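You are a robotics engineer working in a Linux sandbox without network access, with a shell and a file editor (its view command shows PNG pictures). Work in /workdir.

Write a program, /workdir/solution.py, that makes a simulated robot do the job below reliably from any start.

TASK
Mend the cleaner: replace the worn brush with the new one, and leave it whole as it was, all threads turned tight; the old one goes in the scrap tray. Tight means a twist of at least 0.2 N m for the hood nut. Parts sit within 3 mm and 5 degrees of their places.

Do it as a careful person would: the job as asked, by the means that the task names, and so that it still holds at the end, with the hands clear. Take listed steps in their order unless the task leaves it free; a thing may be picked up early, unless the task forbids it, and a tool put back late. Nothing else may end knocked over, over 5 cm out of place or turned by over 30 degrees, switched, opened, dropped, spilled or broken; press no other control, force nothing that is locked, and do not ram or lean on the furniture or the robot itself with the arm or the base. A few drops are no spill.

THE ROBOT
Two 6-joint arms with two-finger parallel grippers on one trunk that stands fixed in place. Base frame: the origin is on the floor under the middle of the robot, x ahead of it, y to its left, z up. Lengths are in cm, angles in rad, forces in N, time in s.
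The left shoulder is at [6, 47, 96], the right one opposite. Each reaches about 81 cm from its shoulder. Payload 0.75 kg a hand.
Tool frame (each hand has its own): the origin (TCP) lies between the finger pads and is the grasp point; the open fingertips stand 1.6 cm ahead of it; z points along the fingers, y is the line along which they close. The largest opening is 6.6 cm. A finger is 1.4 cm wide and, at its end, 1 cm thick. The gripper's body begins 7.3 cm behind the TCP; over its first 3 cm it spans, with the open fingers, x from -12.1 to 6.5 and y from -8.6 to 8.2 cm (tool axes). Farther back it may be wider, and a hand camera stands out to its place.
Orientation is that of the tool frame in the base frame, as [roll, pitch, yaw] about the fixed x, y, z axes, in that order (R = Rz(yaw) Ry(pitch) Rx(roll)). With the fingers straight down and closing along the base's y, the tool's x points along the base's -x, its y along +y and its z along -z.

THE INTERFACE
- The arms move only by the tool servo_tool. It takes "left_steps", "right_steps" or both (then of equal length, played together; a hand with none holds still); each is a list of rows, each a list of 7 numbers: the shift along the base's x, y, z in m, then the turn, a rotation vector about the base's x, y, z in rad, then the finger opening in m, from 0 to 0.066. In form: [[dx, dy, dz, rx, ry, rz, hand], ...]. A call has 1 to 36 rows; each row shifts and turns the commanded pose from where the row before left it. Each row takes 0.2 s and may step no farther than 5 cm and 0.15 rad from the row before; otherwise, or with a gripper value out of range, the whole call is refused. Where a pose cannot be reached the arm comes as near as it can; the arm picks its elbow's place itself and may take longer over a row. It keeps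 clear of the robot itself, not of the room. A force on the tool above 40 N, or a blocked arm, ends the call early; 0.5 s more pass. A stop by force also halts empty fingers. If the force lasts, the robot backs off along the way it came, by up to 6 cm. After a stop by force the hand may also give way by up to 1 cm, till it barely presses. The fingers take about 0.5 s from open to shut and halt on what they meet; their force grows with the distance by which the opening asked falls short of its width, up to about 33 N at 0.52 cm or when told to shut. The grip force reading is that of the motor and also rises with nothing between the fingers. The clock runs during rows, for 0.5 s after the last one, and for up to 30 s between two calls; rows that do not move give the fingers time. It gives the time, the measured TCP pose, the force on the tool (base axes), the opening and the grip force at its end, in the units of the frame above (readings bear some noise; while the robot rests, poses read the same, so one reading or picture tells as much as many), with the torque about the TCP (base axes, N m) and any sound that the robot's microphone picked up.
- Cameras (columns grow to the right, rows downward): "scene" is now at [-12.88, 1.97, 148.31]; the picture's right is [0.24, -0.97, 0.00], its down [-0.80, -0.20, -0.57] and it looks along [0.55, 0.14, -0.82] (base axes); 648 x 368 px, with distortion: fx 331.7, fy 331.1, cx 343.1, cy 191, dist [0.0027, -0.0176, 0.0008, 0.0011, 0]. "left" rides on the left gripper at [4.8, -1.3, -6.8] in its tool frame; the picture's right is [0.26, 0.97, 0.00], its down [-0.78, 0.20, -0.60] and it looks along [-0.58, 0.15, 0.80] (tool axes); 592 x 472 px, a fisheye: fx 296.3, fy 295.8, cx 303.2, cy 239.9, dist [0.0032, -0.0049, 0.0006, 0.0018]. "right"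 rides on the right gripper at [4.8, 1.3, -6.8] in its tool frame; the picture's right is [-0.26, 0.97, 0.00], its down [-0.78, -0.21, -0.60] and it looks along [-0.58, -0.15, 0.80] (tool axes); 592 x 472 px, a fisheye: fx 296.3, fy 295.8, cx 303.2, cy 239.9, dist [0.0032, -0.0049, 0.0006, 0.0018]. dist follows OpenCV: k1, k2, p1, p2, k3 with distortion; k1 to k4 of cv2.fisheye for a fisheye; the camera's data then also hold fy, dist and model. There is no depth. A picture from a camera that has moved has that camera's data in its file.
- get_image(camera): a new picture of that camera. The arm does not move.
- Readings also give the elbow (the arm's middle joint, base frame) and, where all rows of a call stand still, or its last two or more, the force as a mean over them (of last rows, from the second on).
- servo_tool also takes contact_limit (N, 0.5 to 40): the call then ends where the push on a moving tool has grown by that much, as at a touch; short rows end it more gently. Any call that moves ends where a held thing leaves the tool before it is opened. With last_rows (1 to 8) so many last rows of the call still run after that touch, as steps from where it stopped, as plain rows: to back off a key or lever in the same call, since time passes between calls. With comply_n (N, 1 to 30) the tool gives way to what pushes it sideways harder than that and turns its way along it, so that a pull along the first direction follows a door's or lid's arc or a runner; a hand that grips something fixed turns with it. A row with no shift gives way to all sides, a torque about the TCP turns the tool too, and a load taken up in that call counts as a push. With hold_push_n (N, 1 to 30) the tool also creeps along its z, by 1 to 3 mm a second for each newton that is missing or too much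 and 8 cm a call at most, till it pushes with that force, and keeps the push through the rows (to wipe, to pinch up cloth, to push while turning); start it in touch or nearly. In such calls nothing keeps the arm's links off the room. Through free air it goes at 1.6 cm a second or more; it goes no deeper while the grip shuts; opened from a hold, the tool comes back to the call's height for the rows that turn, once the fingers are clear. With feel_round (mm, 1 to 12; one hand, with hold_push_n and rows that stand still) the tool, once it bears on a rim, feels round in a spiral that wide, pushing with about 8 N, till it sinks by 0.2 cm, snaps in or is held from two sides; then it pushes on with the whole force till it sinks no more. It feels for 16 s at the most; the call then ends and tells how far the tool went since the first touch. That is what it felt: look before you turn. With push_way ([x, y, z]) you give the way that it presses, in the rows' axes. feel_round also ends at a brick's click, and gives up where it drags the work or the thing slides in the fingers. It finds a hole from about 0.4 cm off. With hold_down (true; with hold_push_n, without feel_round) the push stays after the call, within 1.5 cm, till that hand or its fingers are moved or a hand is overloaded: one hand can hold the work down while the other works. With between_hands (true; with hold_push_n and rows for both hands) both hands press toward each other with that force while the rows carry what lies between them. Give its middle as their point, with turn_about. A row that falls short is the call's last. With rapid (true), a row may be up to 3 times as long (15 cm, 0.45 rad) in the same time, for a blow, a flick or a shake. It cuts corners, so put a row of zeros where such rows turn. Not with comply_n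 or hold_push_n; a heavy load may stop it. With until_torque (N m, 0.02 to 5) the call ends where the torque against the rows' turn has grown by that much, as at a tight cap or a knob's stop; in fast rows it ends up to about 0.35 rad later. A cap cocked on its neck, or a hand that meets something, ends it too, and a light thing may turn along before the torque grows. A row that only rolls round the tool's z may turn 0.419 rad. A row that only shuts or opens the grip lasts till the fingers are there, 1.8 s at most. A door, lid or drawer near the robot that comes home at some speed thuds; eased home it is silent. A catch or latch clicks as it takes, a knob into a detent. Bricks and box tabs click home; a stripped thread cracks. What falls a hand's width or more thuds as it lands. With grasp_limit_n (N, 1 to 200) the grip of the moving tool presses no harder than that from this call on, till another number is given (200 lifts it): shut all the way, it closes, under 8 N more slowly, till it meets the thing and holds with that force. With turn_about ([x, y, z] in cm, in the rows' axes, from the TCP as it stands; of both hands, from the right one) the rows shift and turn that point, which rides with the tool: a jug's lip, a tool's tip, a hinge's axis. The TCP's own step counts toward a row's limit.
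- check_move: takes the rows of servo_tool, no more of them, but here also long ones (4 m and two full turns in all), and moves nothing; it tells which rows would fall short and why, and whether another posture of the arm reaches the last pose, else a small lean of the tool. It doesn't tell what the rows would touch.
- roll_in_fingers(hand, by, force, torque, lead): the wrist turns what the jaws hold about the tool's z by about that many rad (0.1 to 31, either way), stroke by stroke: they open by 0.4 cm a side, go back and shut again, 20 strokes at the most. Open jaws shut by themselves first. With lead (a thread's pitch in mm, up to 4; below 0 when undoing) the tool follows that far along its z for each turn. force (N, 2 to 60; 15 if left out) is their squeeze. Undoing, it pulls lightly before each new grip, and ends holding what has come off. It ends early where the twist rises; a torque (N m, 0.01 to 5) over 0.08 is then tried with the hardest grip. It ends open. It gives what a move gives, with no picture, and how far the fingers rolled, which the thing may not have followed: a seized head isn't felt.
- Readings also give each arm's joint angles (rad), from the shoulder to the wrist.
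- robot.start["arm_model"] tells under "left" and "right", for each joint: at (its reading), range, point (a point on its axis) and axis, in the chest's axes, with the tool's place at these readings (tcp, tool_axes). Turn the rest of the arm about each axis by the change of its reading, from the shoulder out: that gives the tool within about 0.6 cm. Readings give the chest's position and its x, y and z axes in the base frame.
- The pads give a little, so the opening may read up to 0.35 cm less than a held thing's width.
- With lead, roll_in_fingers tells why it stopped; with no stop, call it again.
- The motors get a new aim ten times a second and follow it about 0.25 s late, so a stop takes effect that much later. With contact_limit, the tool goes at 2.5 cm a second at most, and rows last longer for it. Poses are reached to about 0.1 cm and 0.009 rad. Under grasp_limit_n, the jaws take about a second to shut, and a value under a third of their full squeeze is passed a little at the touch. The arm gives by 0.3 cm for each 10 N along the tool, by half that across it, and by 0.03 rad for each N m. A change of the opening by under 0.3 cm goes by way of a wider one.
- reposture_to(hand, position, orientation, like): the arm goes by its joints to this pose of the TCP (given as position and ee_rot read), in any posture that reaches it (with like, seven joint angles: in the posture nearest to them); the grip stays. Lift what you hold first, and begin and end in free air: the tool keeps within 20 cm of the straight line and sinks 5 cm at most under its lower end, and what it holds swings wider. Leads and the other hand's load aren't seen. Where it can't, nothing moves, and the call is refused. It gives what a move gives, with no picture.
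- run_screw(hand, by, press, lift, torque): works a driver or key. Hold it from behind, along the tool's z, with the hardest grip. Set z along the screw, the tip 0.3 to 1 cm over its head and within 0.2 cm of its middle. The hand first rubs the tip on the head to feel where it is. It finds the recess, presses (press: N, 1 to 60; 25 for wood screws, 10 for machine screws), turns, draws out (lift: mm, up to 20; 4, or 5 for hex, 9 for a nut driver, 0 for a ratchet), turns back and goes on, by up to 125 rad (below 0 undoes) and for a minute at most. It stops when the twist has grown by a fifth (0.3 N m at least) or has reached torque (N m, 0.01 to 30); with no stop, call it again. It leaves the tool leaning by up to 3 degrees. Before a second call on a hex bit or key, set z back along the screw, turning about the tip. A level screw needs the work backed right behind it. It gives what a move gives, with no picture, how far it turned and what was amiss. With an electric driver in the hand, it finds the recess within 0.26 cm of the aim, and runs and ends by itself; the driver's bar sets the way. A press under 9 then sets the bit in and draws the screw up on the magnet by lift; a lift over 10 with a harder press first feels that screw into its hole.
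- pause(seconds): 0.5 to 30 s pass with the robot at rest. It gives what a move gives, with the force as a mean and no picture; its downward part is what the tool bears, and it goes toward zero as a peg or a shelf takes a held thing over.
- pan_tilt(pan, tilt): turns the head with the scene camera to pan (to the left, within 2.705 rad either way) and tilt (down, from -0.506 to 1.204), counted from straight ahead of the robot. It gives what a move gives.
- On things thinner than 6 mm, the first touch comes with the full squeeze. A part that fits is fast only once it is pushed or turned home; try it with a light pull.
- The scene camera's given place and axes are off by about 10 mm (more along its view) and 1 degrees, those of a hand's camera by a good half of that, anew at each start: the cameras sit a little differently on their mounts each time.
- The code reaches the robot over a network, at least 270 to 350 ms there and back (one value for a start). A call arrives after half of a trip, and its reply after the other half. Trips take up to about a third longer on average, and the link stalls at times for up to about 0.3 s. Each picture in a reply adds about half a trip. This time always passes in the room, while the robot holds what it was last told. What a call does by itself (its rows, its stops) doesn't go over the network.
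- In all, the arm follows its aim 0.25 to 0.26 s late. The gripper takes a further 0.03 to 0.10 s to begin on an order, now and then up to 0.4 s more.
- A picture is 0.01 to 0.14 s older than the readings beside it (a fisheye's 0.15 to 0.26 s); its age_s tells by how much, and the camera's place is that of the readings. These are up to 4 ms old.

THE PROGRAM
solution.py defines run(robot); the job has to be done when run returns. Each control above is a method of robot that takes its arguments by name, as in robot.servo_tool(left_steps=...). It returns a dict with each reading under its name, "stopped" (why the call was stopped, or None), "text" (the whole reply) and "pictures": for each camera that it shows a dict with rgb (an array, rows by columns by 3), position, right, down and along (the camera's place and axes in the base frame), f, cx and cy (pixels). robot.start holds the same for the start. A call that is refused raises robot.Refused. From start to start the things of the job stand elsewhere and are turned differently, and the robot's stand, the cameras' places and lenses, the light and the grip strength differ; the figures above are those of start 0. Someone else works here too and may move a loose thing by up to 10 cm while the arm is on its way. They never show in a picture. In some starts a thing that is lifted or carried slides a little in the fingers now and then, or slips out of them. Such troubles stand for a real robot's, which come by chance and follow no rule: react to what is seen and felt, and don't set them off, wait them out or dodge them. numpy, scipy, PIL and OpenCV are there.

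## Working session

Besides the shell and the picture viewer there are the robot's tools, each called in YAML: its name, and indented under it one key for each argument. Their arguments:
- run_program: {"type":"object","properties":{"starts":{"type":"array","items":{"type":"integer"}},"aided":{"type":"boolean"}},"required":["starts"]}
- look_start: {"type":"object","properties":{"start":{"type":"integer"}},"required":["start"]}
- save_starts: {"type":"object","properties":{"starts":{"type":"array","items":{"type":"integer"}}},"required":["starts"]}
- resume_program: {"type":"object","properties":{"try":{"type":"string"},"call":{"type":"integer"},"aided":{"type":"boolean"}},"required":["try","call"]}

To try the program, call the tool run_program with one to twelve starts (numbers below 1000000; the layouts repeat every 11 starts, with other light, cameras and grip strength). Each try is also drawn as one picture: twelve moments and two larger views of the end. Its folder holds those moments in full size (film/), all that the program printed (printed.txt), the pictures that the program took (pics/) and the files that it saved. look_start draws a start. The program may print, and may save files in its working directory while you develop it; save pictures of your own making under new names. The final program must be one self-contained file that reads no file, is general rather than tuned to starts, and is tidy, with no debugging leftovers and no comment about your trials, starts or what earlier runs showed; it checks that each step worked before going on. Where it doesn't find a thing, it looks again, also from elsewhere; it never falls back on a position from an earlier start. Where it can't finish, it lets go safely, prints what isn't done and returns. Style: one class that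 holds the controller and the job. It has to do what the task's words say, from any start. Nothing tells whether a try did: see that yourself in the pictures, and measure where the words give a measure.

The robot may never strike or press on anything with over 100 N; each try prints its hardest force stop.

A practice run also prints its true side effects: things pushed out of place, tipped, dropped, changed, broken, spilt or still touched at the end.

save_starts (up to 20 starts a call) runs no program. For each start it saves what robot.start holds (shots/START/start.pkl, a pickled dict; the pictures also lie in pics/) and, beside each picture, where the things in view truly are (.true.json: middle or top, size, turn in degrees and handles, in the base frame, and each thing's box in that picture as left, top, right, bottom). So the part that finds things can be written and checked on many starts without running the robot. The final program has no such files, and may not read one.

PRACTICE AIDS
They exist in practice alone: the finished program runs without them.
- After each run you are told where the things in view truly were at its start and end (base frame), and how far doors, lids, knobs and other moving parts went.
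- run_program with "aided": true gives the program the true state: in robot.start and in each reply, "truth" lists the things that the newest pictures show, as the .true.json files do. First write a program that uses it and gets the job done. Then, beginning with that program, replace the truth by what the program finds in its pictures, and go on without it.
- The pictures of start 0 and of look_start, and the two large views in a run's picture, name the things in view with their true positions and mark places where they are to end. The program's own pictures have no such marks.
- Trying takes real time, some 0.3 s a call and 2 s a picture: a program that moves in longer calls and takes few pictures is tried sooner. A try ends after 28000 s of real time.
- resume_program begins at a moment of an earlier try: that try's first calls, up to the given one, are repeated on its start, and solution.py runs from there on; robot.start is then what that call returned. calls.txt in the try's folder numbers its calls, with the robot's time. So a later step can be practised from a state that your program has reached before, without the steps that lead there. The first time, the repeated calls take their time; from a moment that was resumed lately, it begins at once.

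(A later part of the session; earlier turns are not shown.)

```bash
cd /workdir/dev; sed -n 560,1080p mender.py
```

```text
        if abs(roll) > 1:
            path = [np.r_[start[:5], start[5] + roll * share] for share in self.eased(abs(roll) / 0.4)]
            start = path[-1]
        change = np.abs(end - start)
        rows = max(norm(goal[:3, 3] - self.hand[:3, 3]) / 3, norm(change[[0, 3, 5]], 1) / 0.12, change.max() / 0.1)
        self.follow(path + [start + (end - start) * share for share in self.eased(rows)])

    def at_safe_height(self, pose):
        """The pose, raised until the fingers and their load pass over the cleaner, even if the hand swings upright."""
        points = np.array([FINGERTIP * UP, *(apply(self.held.pose, corners_of(self.held)) if self.held else [])])
        hanging = apply(pose, -WRIST_TO_TCP * UP)[2] - WRIST_TO_TCP - points[:, 2].max()
        return frame(UP * max(0, CLEANER_TOP + 2 - min(hanging, *apply(pose, points)[:, 2]))) @ pose

    def rise(self):
        raised = self.at_safe_height(self.hand)
        if raised[2, 3] > self.hand[2, 3] + 0.5:
            self.glide(raised, free=False)

    def travel(self, goal):
        """Goes up, across and down to a pose."""
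        self.rise()
        raised = self.at_safe_height(goal)
        self.swing(raised)
        if raised[2, 3] > goal[2, 3]:
            self.glide(goal, pace=2.5)

    def set_fingers(self, opening, force=FIRM_GRIP):
        self.opening = min(opening, OPEN)
        self.reading = self.robot.servo_tool(left_steps=[[0.0] * 6 + [self.opening / 100]], grasp_limit_n=force)

    def open_for(self, thing):
        if self.opening != min(thing.width + CLEARANCE, OPEN):
            self.set_fingers(thing.width + CLEARANCE)

    def is_holding(self, thing=None):
        return self.opening == 0 and -0.5 < self.reading["left_finger_gap"] - (thing or self.held).width < 0.35

    def roll(self, angle, step=0.4, **options):
        """Rolls the wrist to an angle. Tells whether it got there."""
        start = self.command
        rows = int(np.ceil(abs(angle - start[5]) / step))
        return self.send([np.r_[start[:5], roll] for roll in np.linspace(start[5], angle, rows + 1)], **options)

    def stand_by(self, side):
        """Takes an arm out of the way, fingers down. This also makes its commanded pose known."""
        self.reading = self.robot.reposture_to(hand=side, position=list(STANDBY[side]), orientation=[np.pi, 0.0, np.pi],
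                                               like=self.robot.start[f"{side}_joint angles"])
        if side == "left":
            self.command, self.aim = self.joints, frame(STANDBY[side]) @ DOWN

    # ---- Seeing

    @staticmethod
    def given_pose(picture):
        return from_axes([picture["right"], picture["down"], picture["along"]], picture["position"])

    def take_picture(self, camera="left"):
        picture = dict(self.robot.get_image(camera=camera)["pictures"][camera])
        picture["tone"], picture["cast"] = np.sqrt(picture["rgb"].astype(np.float32) / 255 + 0.01), self.casts[camera]
        picture["pose"] = self.hand @ self.mount if camera == "left" else self.head @ self.given_pose(picture)
        return picture

    @staticmethod
    def fingers(shapes, opening):
        return [solid((np.array(shape) + [0, opening / 2, 0]) * [1, side, 1]) for shape in shapes for side in (-1, 1)]

    def hand_in(self, picture):
        return picture["pose"] @ inv(self.mount) if picture and picture["model"] == "fisheye" else self.hand

    def world_pose(self, thing, picture=None):
        return self.hand_in(picture) @ thing.pose if thing is self.held else thing.pose

    def screens(self, picture):
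        """Every piece that may hide another in a picture: its owner, the piece, its pose and a margin."""
        found = [(thing, piece, self.world_pose(thing, picture), -0.03)
                 for thing in self.things if thing.place for piece in thing.pieces]
        if picture["model"] == "fisheye":
            fingers = self.fingers(FINGER_SHADE, self.reading["left_finger_gap"])
            return found + [(None, piece, self.hand_in(picture), 0.1) for piece in fingers]
        return found + [(None, piece, self.hand, 0.5) for piece in HAND + self.fingers(FINGER_BULK, self.opening)]

    def colours(self, picture, *ignore):
        """Each pixel's colour, and how red, gold, grey or like the bench it is; NaN where a known thing is in front."""
        logs = log_colours(picture) - picture["cast"]
        hidden = ~in_picture(picture, np.moveaxis(np.indices(logs.shape[:2])[::-1], 0, -1), margin=2)
        known = np.zeros(hidden.shape, np.uint8)
        for owner, piece, pose, _ in self.screens(picture):
            corners = apply(inv(picture["pose"]) @ pose, piece["corners"])
            if owner is None or (not any(owner is thing for thing in ignore) and corners[:, 2].min() > 0):
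                pixels = project(picture, np.linspace(corners[:, None], corners, 5).reshape(-1, 3))
                cv2.fillConvexPoly(known, cv2.convexHull(pixels.round().astype(np.int32)), 1)
        logs[hidden | (known > 0)] = np.nan
        red = np.clip((logs[..., 0] - logs[..., 1] - 0.45) / 0.2, 0, 1)
        gold = np.clip((logs[..., 1] - logs[..., 2] - 0.35) / 0.2, 0, 1) * (1 - red)
        around = self.seen_at(picture, logs, BENCH[np.all(np.abs(BENCH) < (24, 16, 1), 1)])
        around = np.vstack([around[np.isfinite(around[:, 0])], np.log([100, 130, 150])])
        warmth = around[:, 0] - around[:, 2]
        bench = np.median(around[warmth <= np.quantile(warmth, 0.2) + 0.1], 0).astype(np.float32)
        shades = np.float32([[1, -0.5, 0], [0, 1, -1], [-1, -0.5, 0]])
        warmer, greener, darker = np.moveaxis((logs - bench) @ shades, -1, 0)
        green = np.clip((greener - 0.12) / 0.1, 0, 1)
        other = np.clip(np.max([(warmer - 0.08) / 0.14, green, (darker - 0.7) / 0.3], 0), 0, 1)
        grey = other * (1 - red) * (1 - gold) * (1 - green)
        return {"any": logs, "red": red, "gold": gold, "grey": grey, "bench": 1 - other}

    @staticmethod
    def seen_at(picture, image, points):
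        pixels = project(picture, apply(inv(picture["pose"]), points))
        values = sample(image, pixels.reshape(len(points), -1, 2), (np.nan,) * 3)
        return values.reshape(pixels.shape[:-1] + image.shape[2:])

    def search(self, picture, image, thing, centres, attitudes):
        """A few poses at which a thing's outline parts its colour in image from the rest, the best first.

        In an image of full colours, any step across the outline counts.
        """
        corners, depth, found = corners_of(thing), 0.35 if picture["model"] == "fisheye" else 0.55, []
        if image.ndim == 2:
            nearby = cv2.dilate(np.nan_to_num(image), np.ones((15, 15)))
            step = np.ptp(corners, 0)[:2].min() / 3
            probes = grid(apply(attitudes[0], corners.mean(0)), (step, step, 0), step)
            centres = centres[np.any(self.seen_at(picture, nearby, centres[:, None] + probes) > 0.5, 1)]
        cells = np.unique(np.round(centres / (3 if thing.round else 6)), axis=0, return_inverse=True)[1].ravel()
        for cell, attitude in product(np.unique(cells), attitudes):
            spots = centres[cells == cell]
            eye = apply(inv(frame(spots.mean(0)) @ attitude), picture["pose"][:3, 3])
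            points, steps = silhouette(thing, eye, depth)
            points, steps = spots[:, None] + apply(attitude, points), steps @ attitude[:3, :3].T
            inner, outer = self.seen_at(picture, image, points - steps), self.seen_at(picture, image, points + steps)
            contrast = inner - outer if image.ndim == 2 else np.minimum(norm(inner - outer, axis=-1) / 0.3, 1)
            weights = (steps @ np.c_[attitude[:3, 1], np.cross(attitude[:3, 1], UP)]) ** 2
            weights /= weights.sum(0) + 1e-9
            scores = np.mean(np.nan_to_num(contrast) @ weights / np.maximum(np.isfinite(contrast) @ weights, 0.6), 1)
            if scores.max() > 0.35:
                found.append((scores.max(), frame(spots[scores >= scores.max() - 0.01].mean(0)) @ attitude))
        poses = []
        for _, pose in sorted(found, key=lambda hit: -hit[0]):
            if len(poses) < 4 and all(norm(pose[:3, 3] - other[:3, 3]) > 2 for other in poses):
                poses.append(pose)
        return poses

    def fit(self, picture, camera_spread, things, first_reach, prior=None):
        """Fits the camera's pose and those of the things to their edges, sought within first_reach pixels.

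        Returns the camera's spread and the match: the share of the edges found, for the direction in which it is least.
        """
        priors = [picture["pose"] if prior is None else prior] + [thing.prior for thing in things]
        firmness = block_diag(*map(inv, [camera_spread] + [thing.spread for thing in things]))
        for reach in [*np.geomspace(first_reach, 2, 3 + int(first_reach / 3)).round(), 2]:
            poses = [picture["pose"]] + [thing.pose for thing in things]
            normal, pull = firmness.copy(), firmness @ np.concatenate([*map(between, poses, priors)])
            screens, eye = self.screens(picture), picture["pose"][:3, 3]
            shown, found = 2.0 * np.eye(2), np.eye(2)
            for index, thing in enumerate(things, 1):
                pose = self.world_pose(thing, picture)
                points, tangents, outward = self.visible_edges(picture, thing, pose, screens)
                if not len(points):
                    continue
                view = inv(picture["pose"]) @ pose
                offset, weight, scale = match_edges(
                    picture, apply(view, points), tangents @ view[:3, :3].T, outward @ view[:3, :3].T, reach)
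                push = outward @ thing.pose[:3, :3].T
                hits = push[(weight > 0.25) & (np.abs(offset) < 1.3), :2]
                shown, found = shown + push[:, :2].T @ push[:, :2], found + hits.T @ hits
                rows = np.zeros((len(points), len(pull)))
                rows[:, 6 * index:6 * index + 6] = np.c_[push, np.cross(points @ thing.pose[:3, :3].T, push)]
                if thing is not self.held:
                    rows[:, :6] = -np.c_[push, np.cross(apply(pose, points) - eye, push)]
                rows *= scale[:, None]
                weight = weight / (1 + (offset / max(0.6, reach / 3)) ** 2) / max(1.0, reach / 3) ** 2
                normal += rows.T @ (rows * weight[:, None])
                pull += rows.T @ (weight * offset)
            covariance = inv(normal)
            twists = (covariance @ pull).reshape(-1, 6)
            picture["pose"] = moved(picture["pose"], twists[0])
            for thing, twist in zip(things, twists[1:]):
                thing.pose = moved(thing.pose, twist)
        return covariance[:6, :6], eigh(found, shown)[0][0]

    def fit_cleaner(self, picture, camera_spread, first_reach, prior=None, shifts=((0, 0, 0),)):
        """Fits the camera to the cleaner and the parts on it, from the best of some shifted starts."""
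        marks = [thing for thing in self.things if thing.place in ("fixed", "cleaner")]
        start, fits = picture["pose"], []
        for shift in shifts:
            picture["pose"] = frame(shift) @ start
            for thing in marks:
                thing.pose = thing.prior
            after, match = self.fit(picture, camera_spread, marks, first_reach, prior)
            fits.append((match, after, picture["pose"], [thing.pose for thing in marks]))
            if match > CLOSE_MATCH:
                break
        picture["match"], after, picture["pose"], poses = max(fits, key=lambda fit: fit[0])
        for thing, pose in zip(marks, poses):
            thing.pose = pose
        return after

    @staticmethod
    def visible_edges(picture, thing, pose, screens):
        """Points, tangents and outward directions, in a thing's axes, of those of its edges that a picture shows."""
        eye = picture["pose"][:3, 3]
        parts = [outline(piece, apply(inv(pose), eye)) for piece in thing.pieces]
        points, tangents, outward, seen, _ = map(np.concatenate, zip(*parts))
        owners = np.repeat([id(piece) for piece in thing.pieces], [len(part[0]) for part in parts])
        world = apply(pose, points)
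        seen &= in_picture(picture, project(picture, apply(inv(picture["pose"]), world)))
        if thing.kind in ("base", "hood"):
            seen &= points[:, 2] > 0.6
        for owner, piece, place, margin in screens:
            check = seen & ((owner is not thing) | (owners != id(piece)))
            if owner and owner is not thing and owner.place == "hand":
                margin = HELD_MARGIN
            seen[check] = ~screened(piece, apply(inv(place), eye), apply(inv(place), world[check]), margin)
        return points[seen], tangents[seen], outward[seen]

    def calibrate_camera(self):
        """Finds how the camera sits on the hand from the outlines of the fingers at several openings."""
        views, fits = [], []
        for opening in (5.0, 3.5, 2.0, OPEN):
            self.set_fingers(opening)
            edges = []
            for side, (index, (start, end, outward, count)) in product((-1, 1), enumerate(FINGER_EDGES)):
                if side > 0 or index == 2 or opening > (6.0, 3.4)[index]:
                    points = np.linspace(start, end, count) + [0, opening / 2, 0]
                    edges.append(np.c_[points, np.tile([*unit(points[1] - points[0]), *outward], (count, 1))]
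                                 * np.tile([1, side, 1], 3))
            views.append((self.take_picture(), *np.split(np.vstack(edges), 3, axis=1)))
        for shift in sorted(grid(0, (2, 2, 2), 1), key=norm):
            fits.append(self.fit_mount(views, frame(shift) @ self.mount))
            if fits[-1][0] > CLOSE_MATCH:
                break
        match, mount = max(fits, key=lambda fit: fit[0])
        if match < GOOD_MATCH:
            raise RuntimeError("the fingers weren't made out in the hand's camera")
        self.mount = mount

    def fit_mount(self, views, mount):
        """Fits the camera's pose on the hand to the fingers' edges. Returns the share of them found, and the pose."""
        prior = inv(spread(0.8, 0.8, 0.8, 0.02, 0.02, 0.02))
        for reach in (35, 25, 15, 8, 5, 3, 2, 2):
            normal, pull, found = prior.copy(), prior @ between(mount, self.mount), []
            for picture, points, tangents, outward in views:
                rays, turn = points - mount[:3, 3], mount[:3, :3]
                across = unit(np.cross(tangents, rays))
                across *= np.sign(np.sum(across * outward, 1))[:, None]
                offset, weight, scale = match_edges(picture, rays @ turn, tangents @ turn, across @ turn, reach, True)
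                found.append((weight > 0.25) & (np.abs(offset) < 1))
                rows = -np.c_[across, np.cross(rays, across)] * scale[:, None]
                weight = weight / (1 + (offset / max(0.5, reach / 3)) ** 2) / max(0.7, reach / 3) ** 2
                normal += rows.T @ (rows * weight[:, None])
                pull += rows.T @ (weight * offset)
< truncated lines 251-260 >
...d(*(0.0005 + 0.004 * np.abs(self.joints - self.last_seen_from)))
        self.last_seen_from = self.joints
        hand, jacobian = self.kinematics(self.joints, self.mount[:3, 3])
        expected, axes = hand @ self.mount, hand[:3, :3].T
        effects = np.c_[jacobian, np.eye(6)[:, :3], np.r_[np.cross(UP, expected[:3, 3]), UP],
                        np.c_[axes, 0 * axes].T, np.c_[np.cross(axes, expected[:3, 3] - hand[:3, 3]), axes].T]
        before = effects @ self.doubt @ effects.T + spread(*[0.03] * 3, *[0.0012] * 3)
        after = self.fit_cleaner(picture, before, reach, expected)
        if picture["match"] < FAIR_MATCH:
            picture["pose"] = expected
            after = self.fit_cleaner(picture, before, 2 * reach)
        if picture["match"] < FAIR_MATCH:
            picture["pose"] = expected
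        else:
            gain = self.doubt @ effects.T @ inv(before)
            change = gain @ between(expected, picture["pose"])
            self.doubt -= gain @ (before - after) @ gain.T
            self.offsets += change[:6]
            self.stand = upright(*change[6:10]) @ self.stand
            self.flange = self.flange @ frame(change[10:13], change[13:])
        if self.held:
            self.measure_held(picture)
        return picture

    def measure_held(self, picture):
        """Fits the held part's pose in the fingers, also where it has slid."""
        thing, start, fits = self.held, self.held.pose, []
        for along, deeper in product((0, -0.5, 0.5), (0, 0.4, 0.8)):
            thing.pose = frame((along, 0, deeper)) @ start
            fits.append((self.fit(picture, PLAY["fixed"], [thing], 10)[1], thing.pose))
            if fits[-1][0] > GOOD_MATCH:
                break
        thing.match, pose = max(fits, key=lambda fit: fit[0])
        thing.pose = pose if thing.match > FAIR_MATCH else start

    # ---- Finding

    def find_cleaner(self):
        """Finds the cleaner from the head, then closely from the hand. Failing that, tries from other places."""
        pan, tilt = self.robot.start["head pan, tilt"]
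        for turn in (0.0, 0.15, -0.15, 0.5, -0.5, 0.9, -0.9):
            if turn:
                self.stand_by("left")
                self.robot.pan_tilt(pan=pan + turn, tilt=tilt)
            if self.sight_cleaner_from_head() and self.sight_cleaner_from_hand(np.clip(4 * turn, -1, 1)):
                return
        raise RuntimeError("the cleaner wasn't found")

    def shifts_to_try(self, picture, nearer, along):
        """Shifts of the camera that the guard's colour leaves in doubt: towards the guard, and along it."""
        ray = unit(self.guard.home[:3, 3] - picture["pose"][:3, 3])
        return [depth * ray + (x, 0, 0) for depth, x in product(nearer, along)]

    def sight_cleaner_from_head(self):
        """Tries the largest red patches for the guard, and sets the cleaner's axes by the one whose edges fit."""
        self.reset_model(np.eye(4))
        picture = self.take_picture("scene")
        given = picture["pose"]
        red = self.colours(picture, *self.things)["red"]
        _, _, stats, middles = cv2.connectedComponentsWithStats((red > 0.5).astype(np.uint8))
        for u, v in middles[1:][np.argsort(-stats[1:, cv2.CC_STAT_AREA])[:4]]:
            picture["pose"] = given
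            ray = np.array([(u - picture["cx"]) / picture["f"], (v - picture["cy"]) / picture["fy"], 1])
            centres = apply(given, np.arange(60, 130, 3)[:, None] * ray)[:, None] + grid(-0.4 * UP, (0.8, 0.8, 0), 0.4)
            poses = self.search(picture, red, self.guard, centres.reshape(-1, 3),
                                [upright(yaw=yaw) for yaw in np.arange(0, np.pi, 0.1)])
            if not poses:
                continue
            pose = poses[0] @ upright(yaw=np.pi if apply(inv(poses[0]), self.pivots[1])[1] < 0 else 0)
            picture["pose"] = self.guard.home @ inv(pose) @ given
            self.fit_cleaner(picture, spread(20, 20, 20, 1e-4, 1e-4, 0.2), 6,
                             shifts=self.shifts_to_try(picture, (0, 8, -8, 16), (0, -1.5, 1.5)))
            if picture["match"] > GOOD_MATCH:
                self.reset_model(picture["pose"] @ inv(given))
                self.map_bench(picture)
                return True
        return False

    def sight_cleaner_from_hand(self, turn):
        """Corrects the cleaner's axes by the guard, then calibrates the arm's model on several views of the cleaner."""
        self.swing(upright(-5, 3, CLEANER_TOP + 10, turn) @ DOWN)
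        picture = self.take_picture()
        centres = grid(self.guard.home[:3, 3], (7, 7, 0), 0.5)[:, None] + grid(0, (0, 0, 6), 1)
        poses = self.search(picture, self.colours(picture, *self.things)["red"], self.guard, centres.reshape(-1, 3),
                            [upright(yaw=yaw) for yaw in np.linspace(-0.24, 0.24, 9)])
        if not poses:
            return False
        picture["pose"] = self.guard.home @ inv(poses[0]) @ picture["pose"]
        shifts = self.shifts_to_try(picture, (1.5, 0, 3, -1.5), sorted(np.linspace(-3, 3, 11), key=abs))
        self.fit_cleaner(picture, spread(3, 3, 3, 0.06, 0.06, 0.06), 14, shifts=shifts)
        if picture["match"] < GOOD_MATCH:
            return False
        seen = picture["pose"] @ inv(self.mount)
        self.stand = frame(seen[:3, 3] - self.hand[:3, 3]) @ self.stand
        shifts = self.kinematics(self.joints)[1][:3]
        self.doubt[:6, :6] = inv(inv(self.doubt[:6, :6]) + shifts.T @ shifts / TIP_ERROR ** 2)
        self.look(picture=picture)
        for x, y, z, yaw in ((-3, -1, 6, 1.2), (3, -1, 5, 2.2), (-3, 4, 4, -0.8)):
            self.swing(upright(x, y, CLEANER_TOP + z, yaw) @ DOWN)
            picture = self.look(reach=10)
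            if picture["match"] < GOOD_MATCH:
                self.glide(frame(UP * 5) @ self.hand)
                return False
        return True

    def scene_view(self):
        """A picture from the head with the arm out of the way. The head's pose is fitted to the cleaner anew."""
        self.travel(ASIDE)
        picture = self.take_picture("scene")
        self.fit_cleaner(picture, spread(1.2, 1.2, 1.2, 0.015, 0.015, 0.015), 3, self.stand @ self.given_pose(picture))
        if picture["match"] > FAIR_MATCH:
            self.head = picture["pose"] @ inv(self.given_pose(picture))
        picture["pose"] = self.head @ self.given_pose(picture)
        return picture

    def map_bench(self, picture):
        """Notes where a picture from the head shows the bench bare. Returns where it shows something unknown."""
        bare = self.seen_at(picture, self.colours(picture)["bench"], BENCH)
        self.free = np.where(np.isnan(bare), self.free, bare > 0.5)
        return np.isfinite(bare) & ~self.free

    def is_foreign(self, points):
        """Which points lie where the bench ends or where something stands that has no part in the job."""
        return self.foreign[KDTree(BENCH).query(points)[1]]

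    def try_at(self, thing, place, pose, picture):
        """Supposes a thing at a pose, fits it to a picture from there and tells the match.

        A fit that sinks into the bench is drawn back towards the camera; one in another thing or on few edges fails.
        """
        self.note(thing, place, pose)
        ray = picture["pose"][:3, 3] - pose[:3, 3]
        reach = np.clip(0.6 * picture["f"] / norm(ray), 3, 14 if place == "astray" else 7)
        match = self.fit(picture, PLAY["fixed"], [thing], reach)[1]
        if place == "astray":
            depth = max(0, -0.15 - apply(thing.pose, corners_of(thing))[:, 2].min())
            thing.pose = frame(ray * depth / max(ray[2], 1)) @ thing.pose
        solids = [placed(other.pieces[0], other.pose) for other in self.things if other is self.base
                  or (other.round and thing.round and other is not thing and other.place not in (None, "hand"))]
        if least_gap([placed(piece, thing.pose) for piece in thing.pieces], solids) < -0.7:
            return 0.0
        if thing.kind == "nut" and thing.fallen and match > FAIR_MATCH and self.wrong_way_up(thing, picture):
            return 0.0
        shown = len(self.visible_edges(picture, thing, thing.pose, self.screens(picture))[0])
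        return match if shown > 15 else min(match, 0.5)

    def wrong_way_up(self, nut, picture):
        """Whether a picture from close by belies a nut's pose: its brass collar shows only if it lies on its head."""
        if picture["model"] != "fisheye" or abs(nut.pose[2, 2]) < 0.7:
            return False
        on_head = nut.pose[2, 2] < 0
        ring = apply(nut.pose, rim(0.5, 0 if on_head else 1.4, 0, 1, 12)[:, :3])
        gold = self.seen_at(picture, self.colours(picture, *self.things)["gold"], ring)
        return (np.nanmean([0, *gold]) > 0.4) != on_head

    def guesses(self, thing, picture, far):
        """Places and poses at which a picture may show a loose thing, the plainest first."""
        place, known = thing.place, thing.pose
        colour = self.colours(picture, thing)[thing.colour]
        if place in LOOSE:
            yield place, known
            for pose in self.search(picture, colour, thing, grid(known[:3, 3], (2.4, 2.4, 0), 0.3),
                                    fanned(thing, frame(-known[:3, 3]) @ known, 0.4))[:1]:
                yield place, pose
        if not far:
            return
        bench, base = grid(0, (32, 24, 0), 0.4), corners_of(self.base).max(0)
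        bench = bench[np.any(np.abs(bench[:, :2]) > base[:2] + [-1.5, 0.8], 1) & ~self.is_foreign(bench)]
        hits = self.search(picture, colour, thing, bench, fanned(thing, upright(yaw=yaw_of(known)), QUARTER))
        for pose in hits[:None if thing.fallen else 2]:
            yield "bench", pose
        if not thing.fallen:
            return
        regions = [(colour, hit, (2.4, 2.4, 0)) for hit in hits]
        if picture["model"] == "fisheye":
            yield "astray", thing.home
            under = [other for other in self.things if other.place in ("fixed", "cleaner") and not other.round]
            colours = self.colours(picture, thing, *under)["any"]
            regions += [(colours, frame(thing.seat * UP), (8, 4, 0))] if thing.round else [
                (colours, frame(height * UP), (3, 4, 0)) for height in (thing.seat, thing.entry)]
        for (image, middle, reach), tilt in product(regions, thing.tilts):
            turn, count = (QUARTER, 3) if thing.round else (0.3, 1)
            attitudes = fanned(thing, upright(yaw=yaw_of(middle)) @ resting(thing, tilt), turn)
            for pose in self.search(picture, image, thing, grid(middle[:3, 3], reach, 0.3), attitudes)[:count]:
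                yield "astray", pose

    def spot(self, thing, picture, far=True, favour=0.2):
        """Seeks a loose thing in a picture, with some favour for where it was last. Tells whether it is seen."""
        place, known, fits = thing.place, thing.pose, []
        for guess in self.guesses(thing, picture, far):
            match = self.try_at(thing, *guess, picture)
            nearby = place in LOOSE and norm(between(known, thing.pose) * [1, 1, 1, 3, 3, 0]) < 2
            if match > (FAIR_MATCH if nearby else GOOD_MATCH):
                fits.append((match + nearby * favour, match, thing.place, thing.pose))
            if match > (CLOSE_MATCH if thing.fallen else SURE_MATCH):
                break
        _, thing.match, *found = max(fits, key=lambda fit: fit[0], default=(0, 0, place, known))
        self.note(thing, *found)
        return bool(fits)

    def find(self, thing):
        """Makes sure of a loose thing's place from right over it. Where it isn't there, looks from elsewhere."""
        if thing.place and self.sight(thing):
            return
        for lookout in ["here", "head", *LOOKOUTS]:
            if lookout in LOOKOUTS:
                thing.fallen = True
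                self.travel(self.rolled(upright(*lookout[:2], CLEANER_TOP + 8) @ DOWN, lookout[2]))
            picture = self.scene_view() if lookout == "head" else self.look()
            for other in self.things:
                if other.place in LOOSE and other is not thing:
                    self.spot(other, picture, far=False)
            if self.spot(thing, picture) and self.sight(thing):
                return
        raise RuntimeError(f"the {thing.kind} wasn't found")

    def sight(self, thing):
        """Goes over a loose thing and looks at it, until it is seen where it was thought to be."""
        for _ in range(3):
            before = thing.pose
            self.travel(self.at_safe_height(frame(top_of(thing) + 7 * UP) @ DOWN))
            seen = self.spot(thing, self.look(), favour=0.03 if thing.fallen else 0.2)
            if not seen or (thing.fallen and thing.match < GOOD_MATCH):
                break
            if norm(between(before, thing.pose)[:3]) < 2:
                return True
        self.note(thing, None, thing.pose)
        return False

    # ---- Planning

    def obstacles(self, ignore=None):
        """The pieces of all things but one, where they stand."""
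        return [placed(piece, thing.pose) for thing in self.things for piece in thing.pieces
                if thing.place not in (None, "hand") and thing is not ignore]

    def room(self, hand, opening, obstacles):
        """The least distance from the hand to some pieces and to the robot's trunk; 0 where it touches the bench."""
        own = [placed(piece, hand) for piece in HAND + self.fingers(FINGER_BULK, opening)]
        if min(piece["corners"][:, 2].min() for piece in own) < 0.3:
            return 0.0
        return least_gap(own, [*obstacles, placed(TRUNK, self.stand)])

    def can_take(self, pose):
        """Whether the arm reaches from a little under a pose up to the safe height, with its wrist well bent."""
        goals = (frame(-1.2 * UP) @ pose, self.at_safe_height(pose))
        postures = (self.solve(self.within_reach(goal), self.joints) for goal in goals)
        return all(joints is not None and joints[4] > LEAST_BEND and abs(joints[5]) < ROLL_SPAN + 0.2
                   for joints in postures)

    def plainest(self, poses, openings, ignore, axis=UP, skew=0.25):
        """Of some poses of the hand, the one most along an axis that is in reach and clear of all things but one.

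        The reach may lean the hand by up to skew more. None if there is no such pose.
        """
        options, cramped, obstacles = [], [], self.obstacles(ignore)
        for pose, opening in zip(poses, np.broadcast_to(openings, len(poses))):
            reached = self.within_reach(pose)
            forced, slant = np.arccos(np.clip([reached[:3, 2], -axis] @ pose[:3, 2], -1, 1))
            if forced < skew and -pose[2, 2] > np.cos(MAX_LEAN):
                options.append((5 * forced + slant + 0.05 * norm(between(DOWN, pose)[3:]), pose, reached, opening))
        for _, pose, reached, opening in sorted(options, key=lambda option: option[0]):
```

```bash
cd /workdir/dev; sed -n 1080,1620p mender.py
```

```text
        for _, pose, reached, opening in sorted(options, key=lambda option: option[0]):
            room = self.room(reached, opening, obstacles)
            if room > 0.1 and self.can_take(pose):
                if room > 0.55:
                    return pose
                cramped.append((room, pose))
        return max(cramped, key=lambda option: option[0], default=(0, None))[1]

    @staticmethod
    def grip_pose(thing, yaw=0.0, lean=0.0):
        """The hand's pose in a thing's axes when it holds it."""
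        height, depth, _ = hold_of(thing, lean)
        aside = 0.05 if thing.kind == "nut" and abs(lean) < 0.2 else 0.35
        return upright(z=height, yaw=yaw) @ DOWN @ frame(turn=(0, lean, 0)) @ frame((-aside, 0, depth - FINGERTIP))

    @staticmethod
    def turns(thing):
        """The turns about its z that leave a thing's shape as it is."""
        return np.arange(24) * np.pi / 12 if thing.round else (0, np.pi)

    def choose_grip(self, thing, pose):
        """The hand's pose in the axes of a thing at a pose, or None. Takes a tipped part so that it can be set up.

        Where the hood stands close to something, it is taken higher up, with the hand tipped away from that.
        """
        steps = round(10 * thing.grips[-1][0])
        choices = list(product(self.turns(thing), np.arange(-steps, steps + 1) / 10))
        grips = [pose @ self.grip_pose(thing, yaw, lean) for yaw, lean in choices]
        openings = [hold_of(thing, lean)[2] + CLEARANCE for _, lean in choices]
        hand = self.plainest(grips, openings, thing, pose[:3, 2])
        if hand is None and thing is self.hood:
            hand = self.plainest([grip @ frame(-0.8 * UP, (roll, 0, 0)) for grip in grips for roll in (0, -0.15, 0.15)],
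                                 OPEN, thing, pose[:3, 2])
        return None if hand is None else inv(pose) @ hand

    def choose_turn(self, places, tilts=((0, 0),), support=None):
        """A pose for the held part at one of some places, turned as suits the hand, and as upright as the grip allows.

        A part that has to lie is laid with its top towards the arm, from where it can be taken to be set up.
        """
        thing = self.held
        for tilt, spots in zip(tilts, tee(places, len(tilts))):
            for place in spots:
                poses = [place @ upright(yaw=yaw) @ resting(thing, tilt) for yaw in self.turns(thing)]
                hands = [self.hand_for(pose) for pose in poses if abs(pose[2, 2]) > 0.5 or pose[1, 2] > 0.3]
                hand = self.plainest(hands, thing.width + CLEARANCE, support, skew=MAX_LEAN)
                if hand is not None:
                    return hand @ thing.pose
        raise RuntimeError(f"the hand has no room to put the {thing.kind} down")

    def parking_places(self, thing, wanted=None):
        """Bare places, well off a wanted thing, where the hand can put a part down and take it up again.

        Roomy ones come first, near the cleaner and back from the bench's edge; those kept for other parts come last.
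        """
        def cost(spot):
            (x, y, _), yaw, (penalty, *_) = spot
            return penalty + np.hypot(x, y - 9) - 6 * yaw + 3 * max(0, 2 - y) + 3 * max(0, y + 6 - edge)

        def boxes(pieces, extra=0.0):
            return [(piece["corners"].min(0)[:2] - extra, piece["corners"].max(0)[:2] + extra) for piece in pieces]

        size, covered, edge = corners_of(thing).max(0)[:2], BENCH[~self.free, :2], BENCH[self.free, 1].max(initial=0)
        standing = self.obstacles(thing)
        planned = [placed(other.pieces[0], other.parking) for other in self.things
                   if other.parking is not None and other is not thing]
        apart = boxes([placed(wanted.pieces[0], wanted.pose)] if wanted and wanted.place else [], 4.0)
        taken = {False: np.array(apart + boxes(standing)), True: np.array(apart + boxes(standing + planned))}
        for centre, yaw, (_, margin, gap, lean, polite) in sorted(
                product(BENCH[self.free], (0,) if thing.round else (0, -QUARTER), PARKING_GRADES), key=cost):
            half, (low, high) = (size[::-1] if yaw else size) + margin, taken[polite].swapaxes(0, 1)
            if (np.all((low < centre[:2] + half) & (high > centre[:2] - half), 1).any()
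                    or np.all(np.abs(covered - centre[:2]) < np.maximum(half, half - margin + 2), 1).sum() > 2):
                continue
            pose = upright(*centre, yaw)
            hand = self.within_reach(pose @ self.grip_pose(thing))
            obstacles = standing + planned if polite else standing
            if -hand[2, 2] > np.cos(lean) and self.room(hand, thing.width + CLEARANCE, obstacles) > gap:
                yield pose

    def drag_shifts(self, thing):
        """Shifts over the bare bench that take a loose thing to where, lying level, it can be gripped; short first.

        The hood would tip over unless it is pushed along its length.
        """
        obstacles, level, opening = self.obstacles(thing), levelled(thing), thing.width + CLEARANCE
        turns = (0, 6) if thing is self.hood else (3, -3, 2, 4, -2, -4, 0, 6, 1, 5, -1, -5)
        for distance, turn in product(range(2, 17, 2), turns):
            way = upright(yaw=yaw_of(level) + turn * np.pi / 6)[:3, 0]
            path = [placed(thing.pieces[0], frame(step * way) @ thing.pose) for step in range(1, distance + 2)]
            if least_gap(path, obstacles) > -0.2 and not self.is_foreign(path[-1]["corners"]).any():
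                end = frame(distance * way) @ level
                grip = self.choose_grip(thing, end)
                if grip is not None and self.room(self.within_reach(end @ grip), opening, obstacles) > 0.55:
                    yield distance * way

    def plan_drag(self, thing):
        """The fingers' opening, the pose from which they set to a thing, and their shifts: to press and to draw.

        They reach behind it or, where there is no room, press on its top. None if they can do neither.
        """
        def touches(point, way):
            return [upright(*point, np.arctan2(way[1], way[0]) + yaw) @ DOWN @ frame(turn=(0, lean, 0))
                    @ frame((-0.4, 0, -FINGERTIP)) for yaw, lean in product((0, np.pi), (0, -0.3, 0.3, -0.6, 0.6))]

        if thing.place not in LOOSE or thing.pose[2, 3] > 3:
            return None
        top, level, shifts = top_of(thing), levelled(thing), list(islice(self.drag_shifts(thing), 8))
        corners, sides = apply(thing.pose, corners_of(thing)) - top, np.r_[level[:3, :2].T, -level[:3, :2].T]
        for shift, gap in product(shifts, (1.5, 2.3, 3.1)):
            way = unit(shift) if thing.round else sides[np.argmax(sides @ shift)]
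            opening = 0.4 * np.ptp(corners @ np.cross(UP, way))
            behind = np.r_[top[:2], 0.2] + ((corners @ way).min() - gap) * way
            touch = self.plainest(touches(behind, way), opening, None, skew=MAX_LEAN)
            if touch is not None:
                end = self.within_reach(frame(gap * way + shift) @ touch)
                if self.room(end, opening, self.obstacles(thing)) > 0.1:
                    return opening, touch, (gap - 0.8) * way, shift + 0.7 * unit(shift)
        opening, height = 0.4 * np.ptp(corners_of(thing)[:, 0]), apply(level, corners_of(thing))[:, 2].max()
        touch = self.plainest(touches(top, level[:3, 1]), opening, thing, skew=MAX_LEAN)
        if not shifts or touch is None or height > 3.1:
            return None
        return opening, touch, UP * (height - top[2] - 1.3), shifts[0] + 0.7 * unit(shifts[0])

    def can_grip(self, thing):
        return self.choose_grip(thing, thing.pose) is not None

    def can_drag(self, thing):
        return self.plan_drag(thing) is not None

    # ---- Handling

    def hand_for(self, pose):
        return pose @ inv(self.held.pose)

    def close_on(self, thing, force):
        """Shuts the fingers on a thing and tells how it sits between them."""
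        for _ in range(2):
            self.set_fingers(0, force)
            if self.is_holding(thing):
                break
        else:
            if self.reading["left_finger_gap"] < 1:
                self.note(thing, None, thing.pose)
                thing.fallen = True
            raise RuntimeError(f"the fingers missed the {thing.kind}")
        pose = inv(self.hand) @ thing.pose
        if thing.round:
            pose = pose @ upright(yaw=np.arctan2(-pose[1, 0], pose[1, 1]))
        return moved(pose, [0, -pose[1, 3], 0, *np.cross(pose[:3, 1], [0, np.sign(pose[1, 1]), 0])])

    def let_go(self, thing, place, pose):
        """Eases the push, opens the fingers and notes where the part now is."""
        self.send([self.joints] * 2)
        self.open_for(thing)
        self.note(thing, place, pose)

    def pick(self, thing):
        """Takes up a part from the cleaner or from where it lies."""
        for _ in range(TRIES):
            self.open_for(thing)
            if thing.place != "cleaner":
                self.find(thing)
            grip = self.choose_grip(thing, thing.pose)
            if grip is not None:
                break
            self.make_room(thing)
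        else:
            raise RuntimeError(f"the hand has no room at the {thing.kind}")
        thing.width = hold_of(thing, np.arctan2(norm(grip[:2, 2]), -grip[2, 2]))[2].round(2)
        self.open_for(thing)
        hand = thing.pose @ grip
        depth, back = top_of(thing)[2] - apply(hand, FINGERTIP * UP)[2], unit(UP - hand[2, 1] * hand[:3, 1])
        self.travel(frame(back * (depth + 1.2)) @ hand)
        picture = self.look()
        if thing.place in LOOSE:
            self.confirm(thing, picture)
        had_fallen, thing.fallen = thing.fallen, True
        self.settle(frame(back * (depth + 0.6)) @ thing.pose @ grip, 0.25, 0.4)
        self.settle(thing.pose @ grip, 0.15, 0.2)
        self.note(thing, "hand", self.close_on(thing, GENTLE_GRIP))
        self.rise()
        self.look()
        if had_fallen and thing.match < (FAIR_MATCH + GOOD_MATCH) / 2:
            self.park(thing)
            thing.fallen = True
            raise RuntimeError(f"the {thing.kind} didn't look right in the fingers")

    def make_room(self, thing):
        """Moves a parked part that keeps the hand from a thing or bars its way out. Else draws it into the open."""
        for way_out in (self.can_grip, self.can_drag):
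            if way_out(thing):
                break
            for other in (*self.nuts, self.bridge, self.guard, self.new_brush, self.hood):
                if other.place == "bench" and other is not thing and self.can_grip(other):
                    other.place = None
                    helps = way_out(thing) and list(islice(self.parking_places(other, thing), 1))
                    other.place = "bench"
                    if helps:
                        self.pick(other)
                        self.park(other, thing)
                        return
        self.drag(thing)

    def drag(self, thing):
        """Draws a loose thing out of a cramped or far place, or off what it leans on, with the fingertips."""
        plan = self.plan_drag(thing)
        if plan is None:
            raise RuntimeError(f"the hand has no room at the {thing.kind}")
        opening, touch, press, shift = plan
        over = UP * (top_of(thing)[2] - apply(touch, FINGERTIP * UP)[2])
        self.set_fingers(opening)
        self.travel(frame(over + 2 * UP) @ touch)
        self.confirm(thing, self.look())
        self.settle(frame(over + 0.8 * UP) @ touch, 0.2, 0.4)
        for goal in (np.zeros(3), press, press + shift, shift + over + 2 * UP):
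            self.glide(frame(goal) @ touch, pace=0.5, free=False)
        self.note(thing, "astray", frame(shift) @ levelled(thing))
        thing.fallen = True

    def confirm(self, thing, picture):
        """Makes sure that a loose thing is still where it was last seen."""
        before = thing.pose
        if not self.spot(thing, picture) or norm(between(before, thing.pose) * [1, 1, 1, 3, 3, 0]) > 1:
            raise RuntimeError(f"the {thing.kind} has moved")

    def put_down(self, places, support=None):
        """Puts the held part down at one of some places on the bench or on a support. The fingertips may land first."""
        thing, lift = self.held, frame(0.7 * UP)
        tilts = thing.tilts if thing.round else thing.tilts[:1]
        pose = inv(lift) @ self.choose_turn((lift @ place for place in places), tilts, support)
        self.travel(frame(UP * 3.5) @ self.hand_for(pose))
        picture = self.look()
        if support:
            self.confirm(support, picture)
        hand = self.hand_for(pose)
        tips = apply(hand, [(x, 0, FINGERTIP) for x in (-0.1, 0.9)])[:, 2].min()
        self.glide(frame(-UP * min(0.4, tips + 0.3)) @ hand, pace=0.6, free=False)
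        self.let_go(thing, "bench", frame(between(pose, self.world_pose(thing))[:3] * [1, 1, 0]) @ pose)
        self.rise()

    def park(self, thing, wanted=None):
        """Stands the held part where the bench is bare now. A tipped one may have to be laid down and taken anew."""
        for _ in range(TRIES):
            picture = self.take_picture("scene")
            for other in (self.tray, self.new_brush):
                if other.place == "bench":
                    self.spot(other, picture)
            self.map_bench(picture)
            self.put_down(islice(self.parking_places(thing, wanted), 0, 200, 5))
            thing.parking, thing.fallen = None, thing.pose[2, 2] < 0.9
            self.spot(thing, self.look())
            if thing.pose[2, 2] > 0.9:
                return
            self.pick(thing)
        raise RuntimeError(f"the {thing.kind} couldn't be stood up")

    def straighten_grip(self, lean):
        """Parks the held part and takes it anew if the hand leans on it by more than an angle."""
        thing = self.held
        if -thing.pose[2, 2] < np.cos(lean):
            self.park(thing)
            self.pick(thing)

    def scrap(self, thing):
        """Puts the held part in the tray, and looks that it is there."""
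        self.straighten_grip(0.6)
        self.find(self.tray)
        self.put_down([self.tray.pose @ frame(0.4 * UP)], self.tray)
        picture = self.look()
        for loose in (self.tray, thing):
            self.spot(loose, picture)
        if np.abs(apply(inv(self.tray.pose), top_of(thing))[:2]).max() > 3.5:
            raise RuntimeError(f"the {thing.kind} isn't in the tray")

    def misfit(self, pose):
        """How far the held part's holes are from where a pose would have them: aside and in height."""
        holes = holes_of(self.held)
        errors = apply(self.world_pose(self.held), holes) - apply(pose, holes)
        return norm(errors[:, :2], axis=1).max(), errors[:, 2].mean()

    def align(self, pose, aside, height):
        """Brings the held part to a pose, by looking and correcting."""
        for _ in range(8):
            self.look()
            errors = self.misfit(pose)
            if errors[0] < aside and abs(errors[1]) < height:
                return
            self.glide(self.hand_for(pose))

    def lower_to(self, pose):
        """Moves the held part straight down to a pose, as far as it goes, and tells how much is left."""
        self.glide(self.hand_for(pose), pace=0.5, free=False)
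        return self.misfit(pose)[1]

    def fit_on(self, thing):
        """Slides the held part down its pins to its seat."""
        self.straighten_grip(0.6)
        home = self.choose_turn([thing.home]) if thing.round else thing.home

        def at(height):
            return frame(UP * (height - thing.seat)) @ home

        self.travel(self.at_safe_height(self.hand_for(home)))
        self.set_fingers(0, FIRM_GRIP)
        if thing.kind == "hood":
            self.align(at(STUD_TOP + 1), 0.25, 0.6)
            self.glide(self.hand_for(at(thing.entry + 1.2)), pace=1.0, free=False)
        for _ in range(2 * TRIES):
            self.align(at(thing.entry + 0.5), 0.07, 0.25)
            if self.lower_to(at(thing.entry - 1.0)) < 0.45:
                break
            self.glide(self.hand_for(at(thing.entry + 0.5)), free=False)
        else:
            raise RuntimeError(f"the {thing.kind} didn't go on its pins")
        self.lower_to(at(thing.seat - 0.5))
        self.look()
        if self.misfit(home)[1] > 0.3:
            raise RuntimeError(f"the {thing.kind} didn't go down to its seat")
        self.let_go(thing, "cleaner", thing.home)
        self.rise()

    # ---- Nuts

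    def rolled(self, pose, angle):
        """The pose, turned about the tool's z until the wrist's roll is at an angle."""
        reached = self.within_reach(pose)
        return self.kinematics(np.r_[self.joints_for(reached)[:5], angle])[0]

    def grip_nut(self, nut, angle):
        """Takes hold of a nut on its stud with the wrist's roll at an angle."""
        grip = nut.home @ self.grip_pose(nut)
        self.open_for(nut)
        self.travel(self.at_safe_height(self.rolled(grip, angle)))
        self.look()
        self.settle(self.rolled(grip, angle), 0.14, 0.25)
        return self.close_on(nut, FIRM_GRIP)

    def comes_off(self, nut, grip):
        """Pulls lightly on the gripped nut, then eases the pull. One that follows, at once or late, is in the hand."""
        start, jacobian = self.kinematics(self.joints)
        pull = PULL * GIVE * jacobian[2]
        rising = self.joints + np.outer([0, 0.3, 0.7, 1, 1], pull) + np.sign(pull) * self.drive[2]
        for commands in (rising, [self.joints] * 2):
            self.send(commands)
            if self.hand[2, 3] - start[2, 3] > 0.45 and self.is_holding(nut):
                self.note(nut, "hand", grip)
                return True
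        return False

    @staticmethod
    def advance(nut, angle):
        """Notes that a nut has gone along its thread by a turn of some angle."""
        height = np.clip(nut.home[2, 3] + PITCH * angle / (2 * np.pi), nut.seat, nut.seat + THREAD)
        nut.home = upright(nut.home[0, 3], 0, height)

    def unscrew(self, nut):
        for _ in range(STROKES):
            grip = self.grip_nut(nut, -ROLL_SPAN)
            if not self.roll(ROLL_SPAN):
                raise RuntimeError(self.reading["stopped"])
            self.advance(nut, 2 * ROLL_SPAN)
            if nut.home[2, 3] > nut.seat + THREAD - PITCH and self.comes_off(nut, grip):
                self.rise()
                self.look()
                return
            self.let_go(nut, "cleaner", nut.home)
        raise RuntimeError("a nut didn't come off")

    def start_thread(self, nut):
        """Sets the held nut on its stud and turns it until a light pull no longer lifts it."""
        self.straighten_grip(0.15)
        self.advance(nut, np.inf)
        for _ in range(TRIES):
            top = nut.home @ upright(yaw=yaw_of(self.rolled(nut.home @ self.grip_pose(nut), ROLL_SPAN) @ nut.pose))
            self.travel(self.at_safe_height(self.hand_for(top)))
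            self.set_fingers(0, FIRM_GRIP)
            self.align(frame(UP * 0.65) @ top, 0.07, 0.25)
            self.lower_to(frame(UP * -0.8) @ top)
            grip = nut.pose
            self.note(nut, "cleaner", nut.home)
            self.roll(-ROLL_SPAN, 0.25)
            if not self.comes_off(nut, grip):
                self.advance(nut, -2 * ROLL_SPAN)
                self.let_go(nut, "cleaner", nut.home)
                return
        raise RuntimeError("a nut didn't take its thread")

    def twist(self):
        """The torque (N m) with which the wrist turns the held nut down."""
        return -np.dot(self.reading["left_moment"], self.forward(self.joints)[0][:3, 2])

    def turn_tight(self):
        """Turns the gripped nut on in small steps for as long as it resists. Tells whether it has come tight."""
        twists = [0.0] * 6
        for step in range(12):
            if self.command[5] < -ROLL_SPAN - 0.3 or (step > 3 and max(twists[-3:]) < SEATED_TORQUE):
                return False
            self.roll(self.command[5] - 0.04)
            twists.append(self.twist())
            if np.mean(twists[-2:]) > FULL_TORQUE:
                return True
        return np.mean(twists[-6:]) > TIGHT_TORQUE

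    def tighten(self, nut):
        """Runs a nut down its thread, stroke by stroke. Tells whether it has come tight, and not short of its seat."""
        for _ in range(STROKES if nut.place == "cleaner" else 0):
            self.grip_nut(nut, ROLL_SPAN)
            tight, stride = False, 0.2 if nut.home[2, 3] < nut.seat + 1.2 * PITCH else 2 * np.pi
            while not tight and self.command[5] > -ROLL_SPAN + 0.01:
                free = self.roll(max(self.command[5] - stride, -ROLL_SPAN), 0.2, until_torque=JAM_TORQUE)
                if not self.is_holding(nut):
                    raise RuntimeError("the fingers slid off a nut")
                tight = (not free or self.twist() > SEATED_TORQUE) and self.turn_tight()
            seated = tight and nut.home[2, 3] < nut.seat + 3 * PITCH
            self.advance(nut, -np.inf if seated else -2 * ROLL_SPAN)
            self.let_go(nut, "cleaner", nut.home)
            if tight:
                self.rise()
                return seated
        return False

    def screw_on(self, nut):
        """Starts a nut and tightens it. One that jams or only spins is taken off and started again."""
        self.bring(nut, self.start_thread)
        if not self.persist(self.tighten, nut):
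            raise RuntimeError("a nut didn't come tight on its seat")

    # ---- The job

    def persist(self, step, *arguments):
        """Does a step; after a mishap, begins it again."""
        for attempt in range(TRIES):
            try:
                if attempt:
                    self.recover()
                return step(*arguments)
            except Exception as mishap:
                if attempt == TRIES - 1:
                    raise RuntimeError(mishap) from mishap
                print(f"Trying again: {mishap}.")

    def recover(self):
        """Frees the hand after a mishap, and takes it up with what it still holds."""
        if self.held and not self.is_holding():
            self.note(self.held, None, self.world_pose(self.held))
        if not self.held:
            self.send([self.joints] * 2)
            self.set_fingers(self.opening or self.reading["left_finger_gap"] + CLEARANCE)
        with suppress(RuntimeError, self.robot.Refused):
            self.rise()
            if self.joints[4] > LEAST_BEND / 2:
                return
        self.stand_by("left")

    def bring(self, thing, action):
        """Takes a part, unless it is in the hand, and does something with it."""
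        if self.held and self.held is not thing:
            self.park(self.held, thing)
        if thing.kind == "nut" and thing.place == "cleaner":
            self.unscrew(thing)
        elif thing is not self.held:
            self.pick(thing)
        action(thing)

    def prepare(self):
        """Finds the cleaner, the tray and the new brush, and plans where the parts can wait."""
        for side in ("right", "left"):
            self.stand_by(side)
        self.calibrate_camera()
        self.find_cleaner()
        picture = self.scene_view()
        for thing in (self.tray, self.new_brush):
            if not self.spot(thing, picture):
                self.find(thing)
        self.foreign = self.map_bench(picture)
        for thing in (self.hood, self.guard, self.bridge, *self.nuts):
            thing.parking = next(self.parking_places(thing), None)

    def tell_worn_brush(self):
        """Finds the one of the two uncovered brushes that has lost its golden colour."""
        for x, y, yaw in ((0, 6, -1.6), (0, -1, 1.6), (3, 4, -0.8)):
            self.travel(upright(x, y, CLEANER_TOP + 5, yaw) @ DOWN)
            picture = self.look()
            gold = self.colours(picture, self.base, *self.brushes)["gold"]
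            ring = rim(1.1, 2.97, 0, 1, 36)[:, :3]
            shares = [np.nanmean([0, *self.seen_at(picture, gold, apply(brush.home, ring))]) for brush in self.brushes]
            if max(shares) > 0.4 and min(shares) < 0.5 * max(shares):
                self.worn_brush = self.brushes[np.argmin(shares)]
                vars(self.worn_brush).update(PARTS["worn brush"], kind="worn brush")
                self.new_brush.home = self.worn_brush.home
                return
        raise RuntimeError("the worn brush couldn't be told from the good one")

    def inspect(self):
        """Looks over the finished cleaner, from the head and, in doubt, from the hand."""
        if self.scene_view()["match"] < GOOD_MATCH:
            self.travel(upright(-3, -1, CLEANER_TOP + 6, 1.2) @ DOWN)
            if self.look()["match"] < GOOD_MATCH:
                raise RuntimeError("the cleaner doesn't look whole")

    def withdraw(self):
        """Puts down what the hand still holds, and takes the arm away."""
        if self.held:
            self.park(self.held)
        self.stand_by("left")

    def steps(self):
        covers = (self.guard, self.hood, self.bridge)
        return [("find the cleaner, the new brush and the tray", self.prepare),
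                *((f"take off the {part.kind}", self.bring, part, self.park) for part in (*self.nuts, *covers)),
                ("tell the worn brush from the good one", self.tell_worn_brush),
                ("put the worn brush in the tray", lambda: self.bring(self.worn_brush, self.scrap)),
                *((f"fit the {part.kind}", self.bring, part, self.fit_on) for part in (self.new_brush, *covers[::-1])),
                *(("screw a nut on tight", self.screw_on, nut) for nut in self.nuts),
                ("check the cleaner", self.inspect)]

    def mend(self):
        """Does the job. Where a step fails for good, leaves things safe and tells what isn't done."""
        steps = self.steps()
        try:
            while steps:
                self.persist(*steps[0][1:])
                steps.pop(0)
            print("The cleaner is mended.")
        except RuntimeError as mishap:
            print(f"Stopped: {mishap}. Not done: {'; '.join(step[0] for step in steps)}.")
        try:
            self.persist(self.recover)
            self.persist(self.withdraw)
        except RuntimeError as mishap:
            print(f"The hand isn't clear: {mishap}.")


def run(robot):
    Mender(robot).mend()
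```

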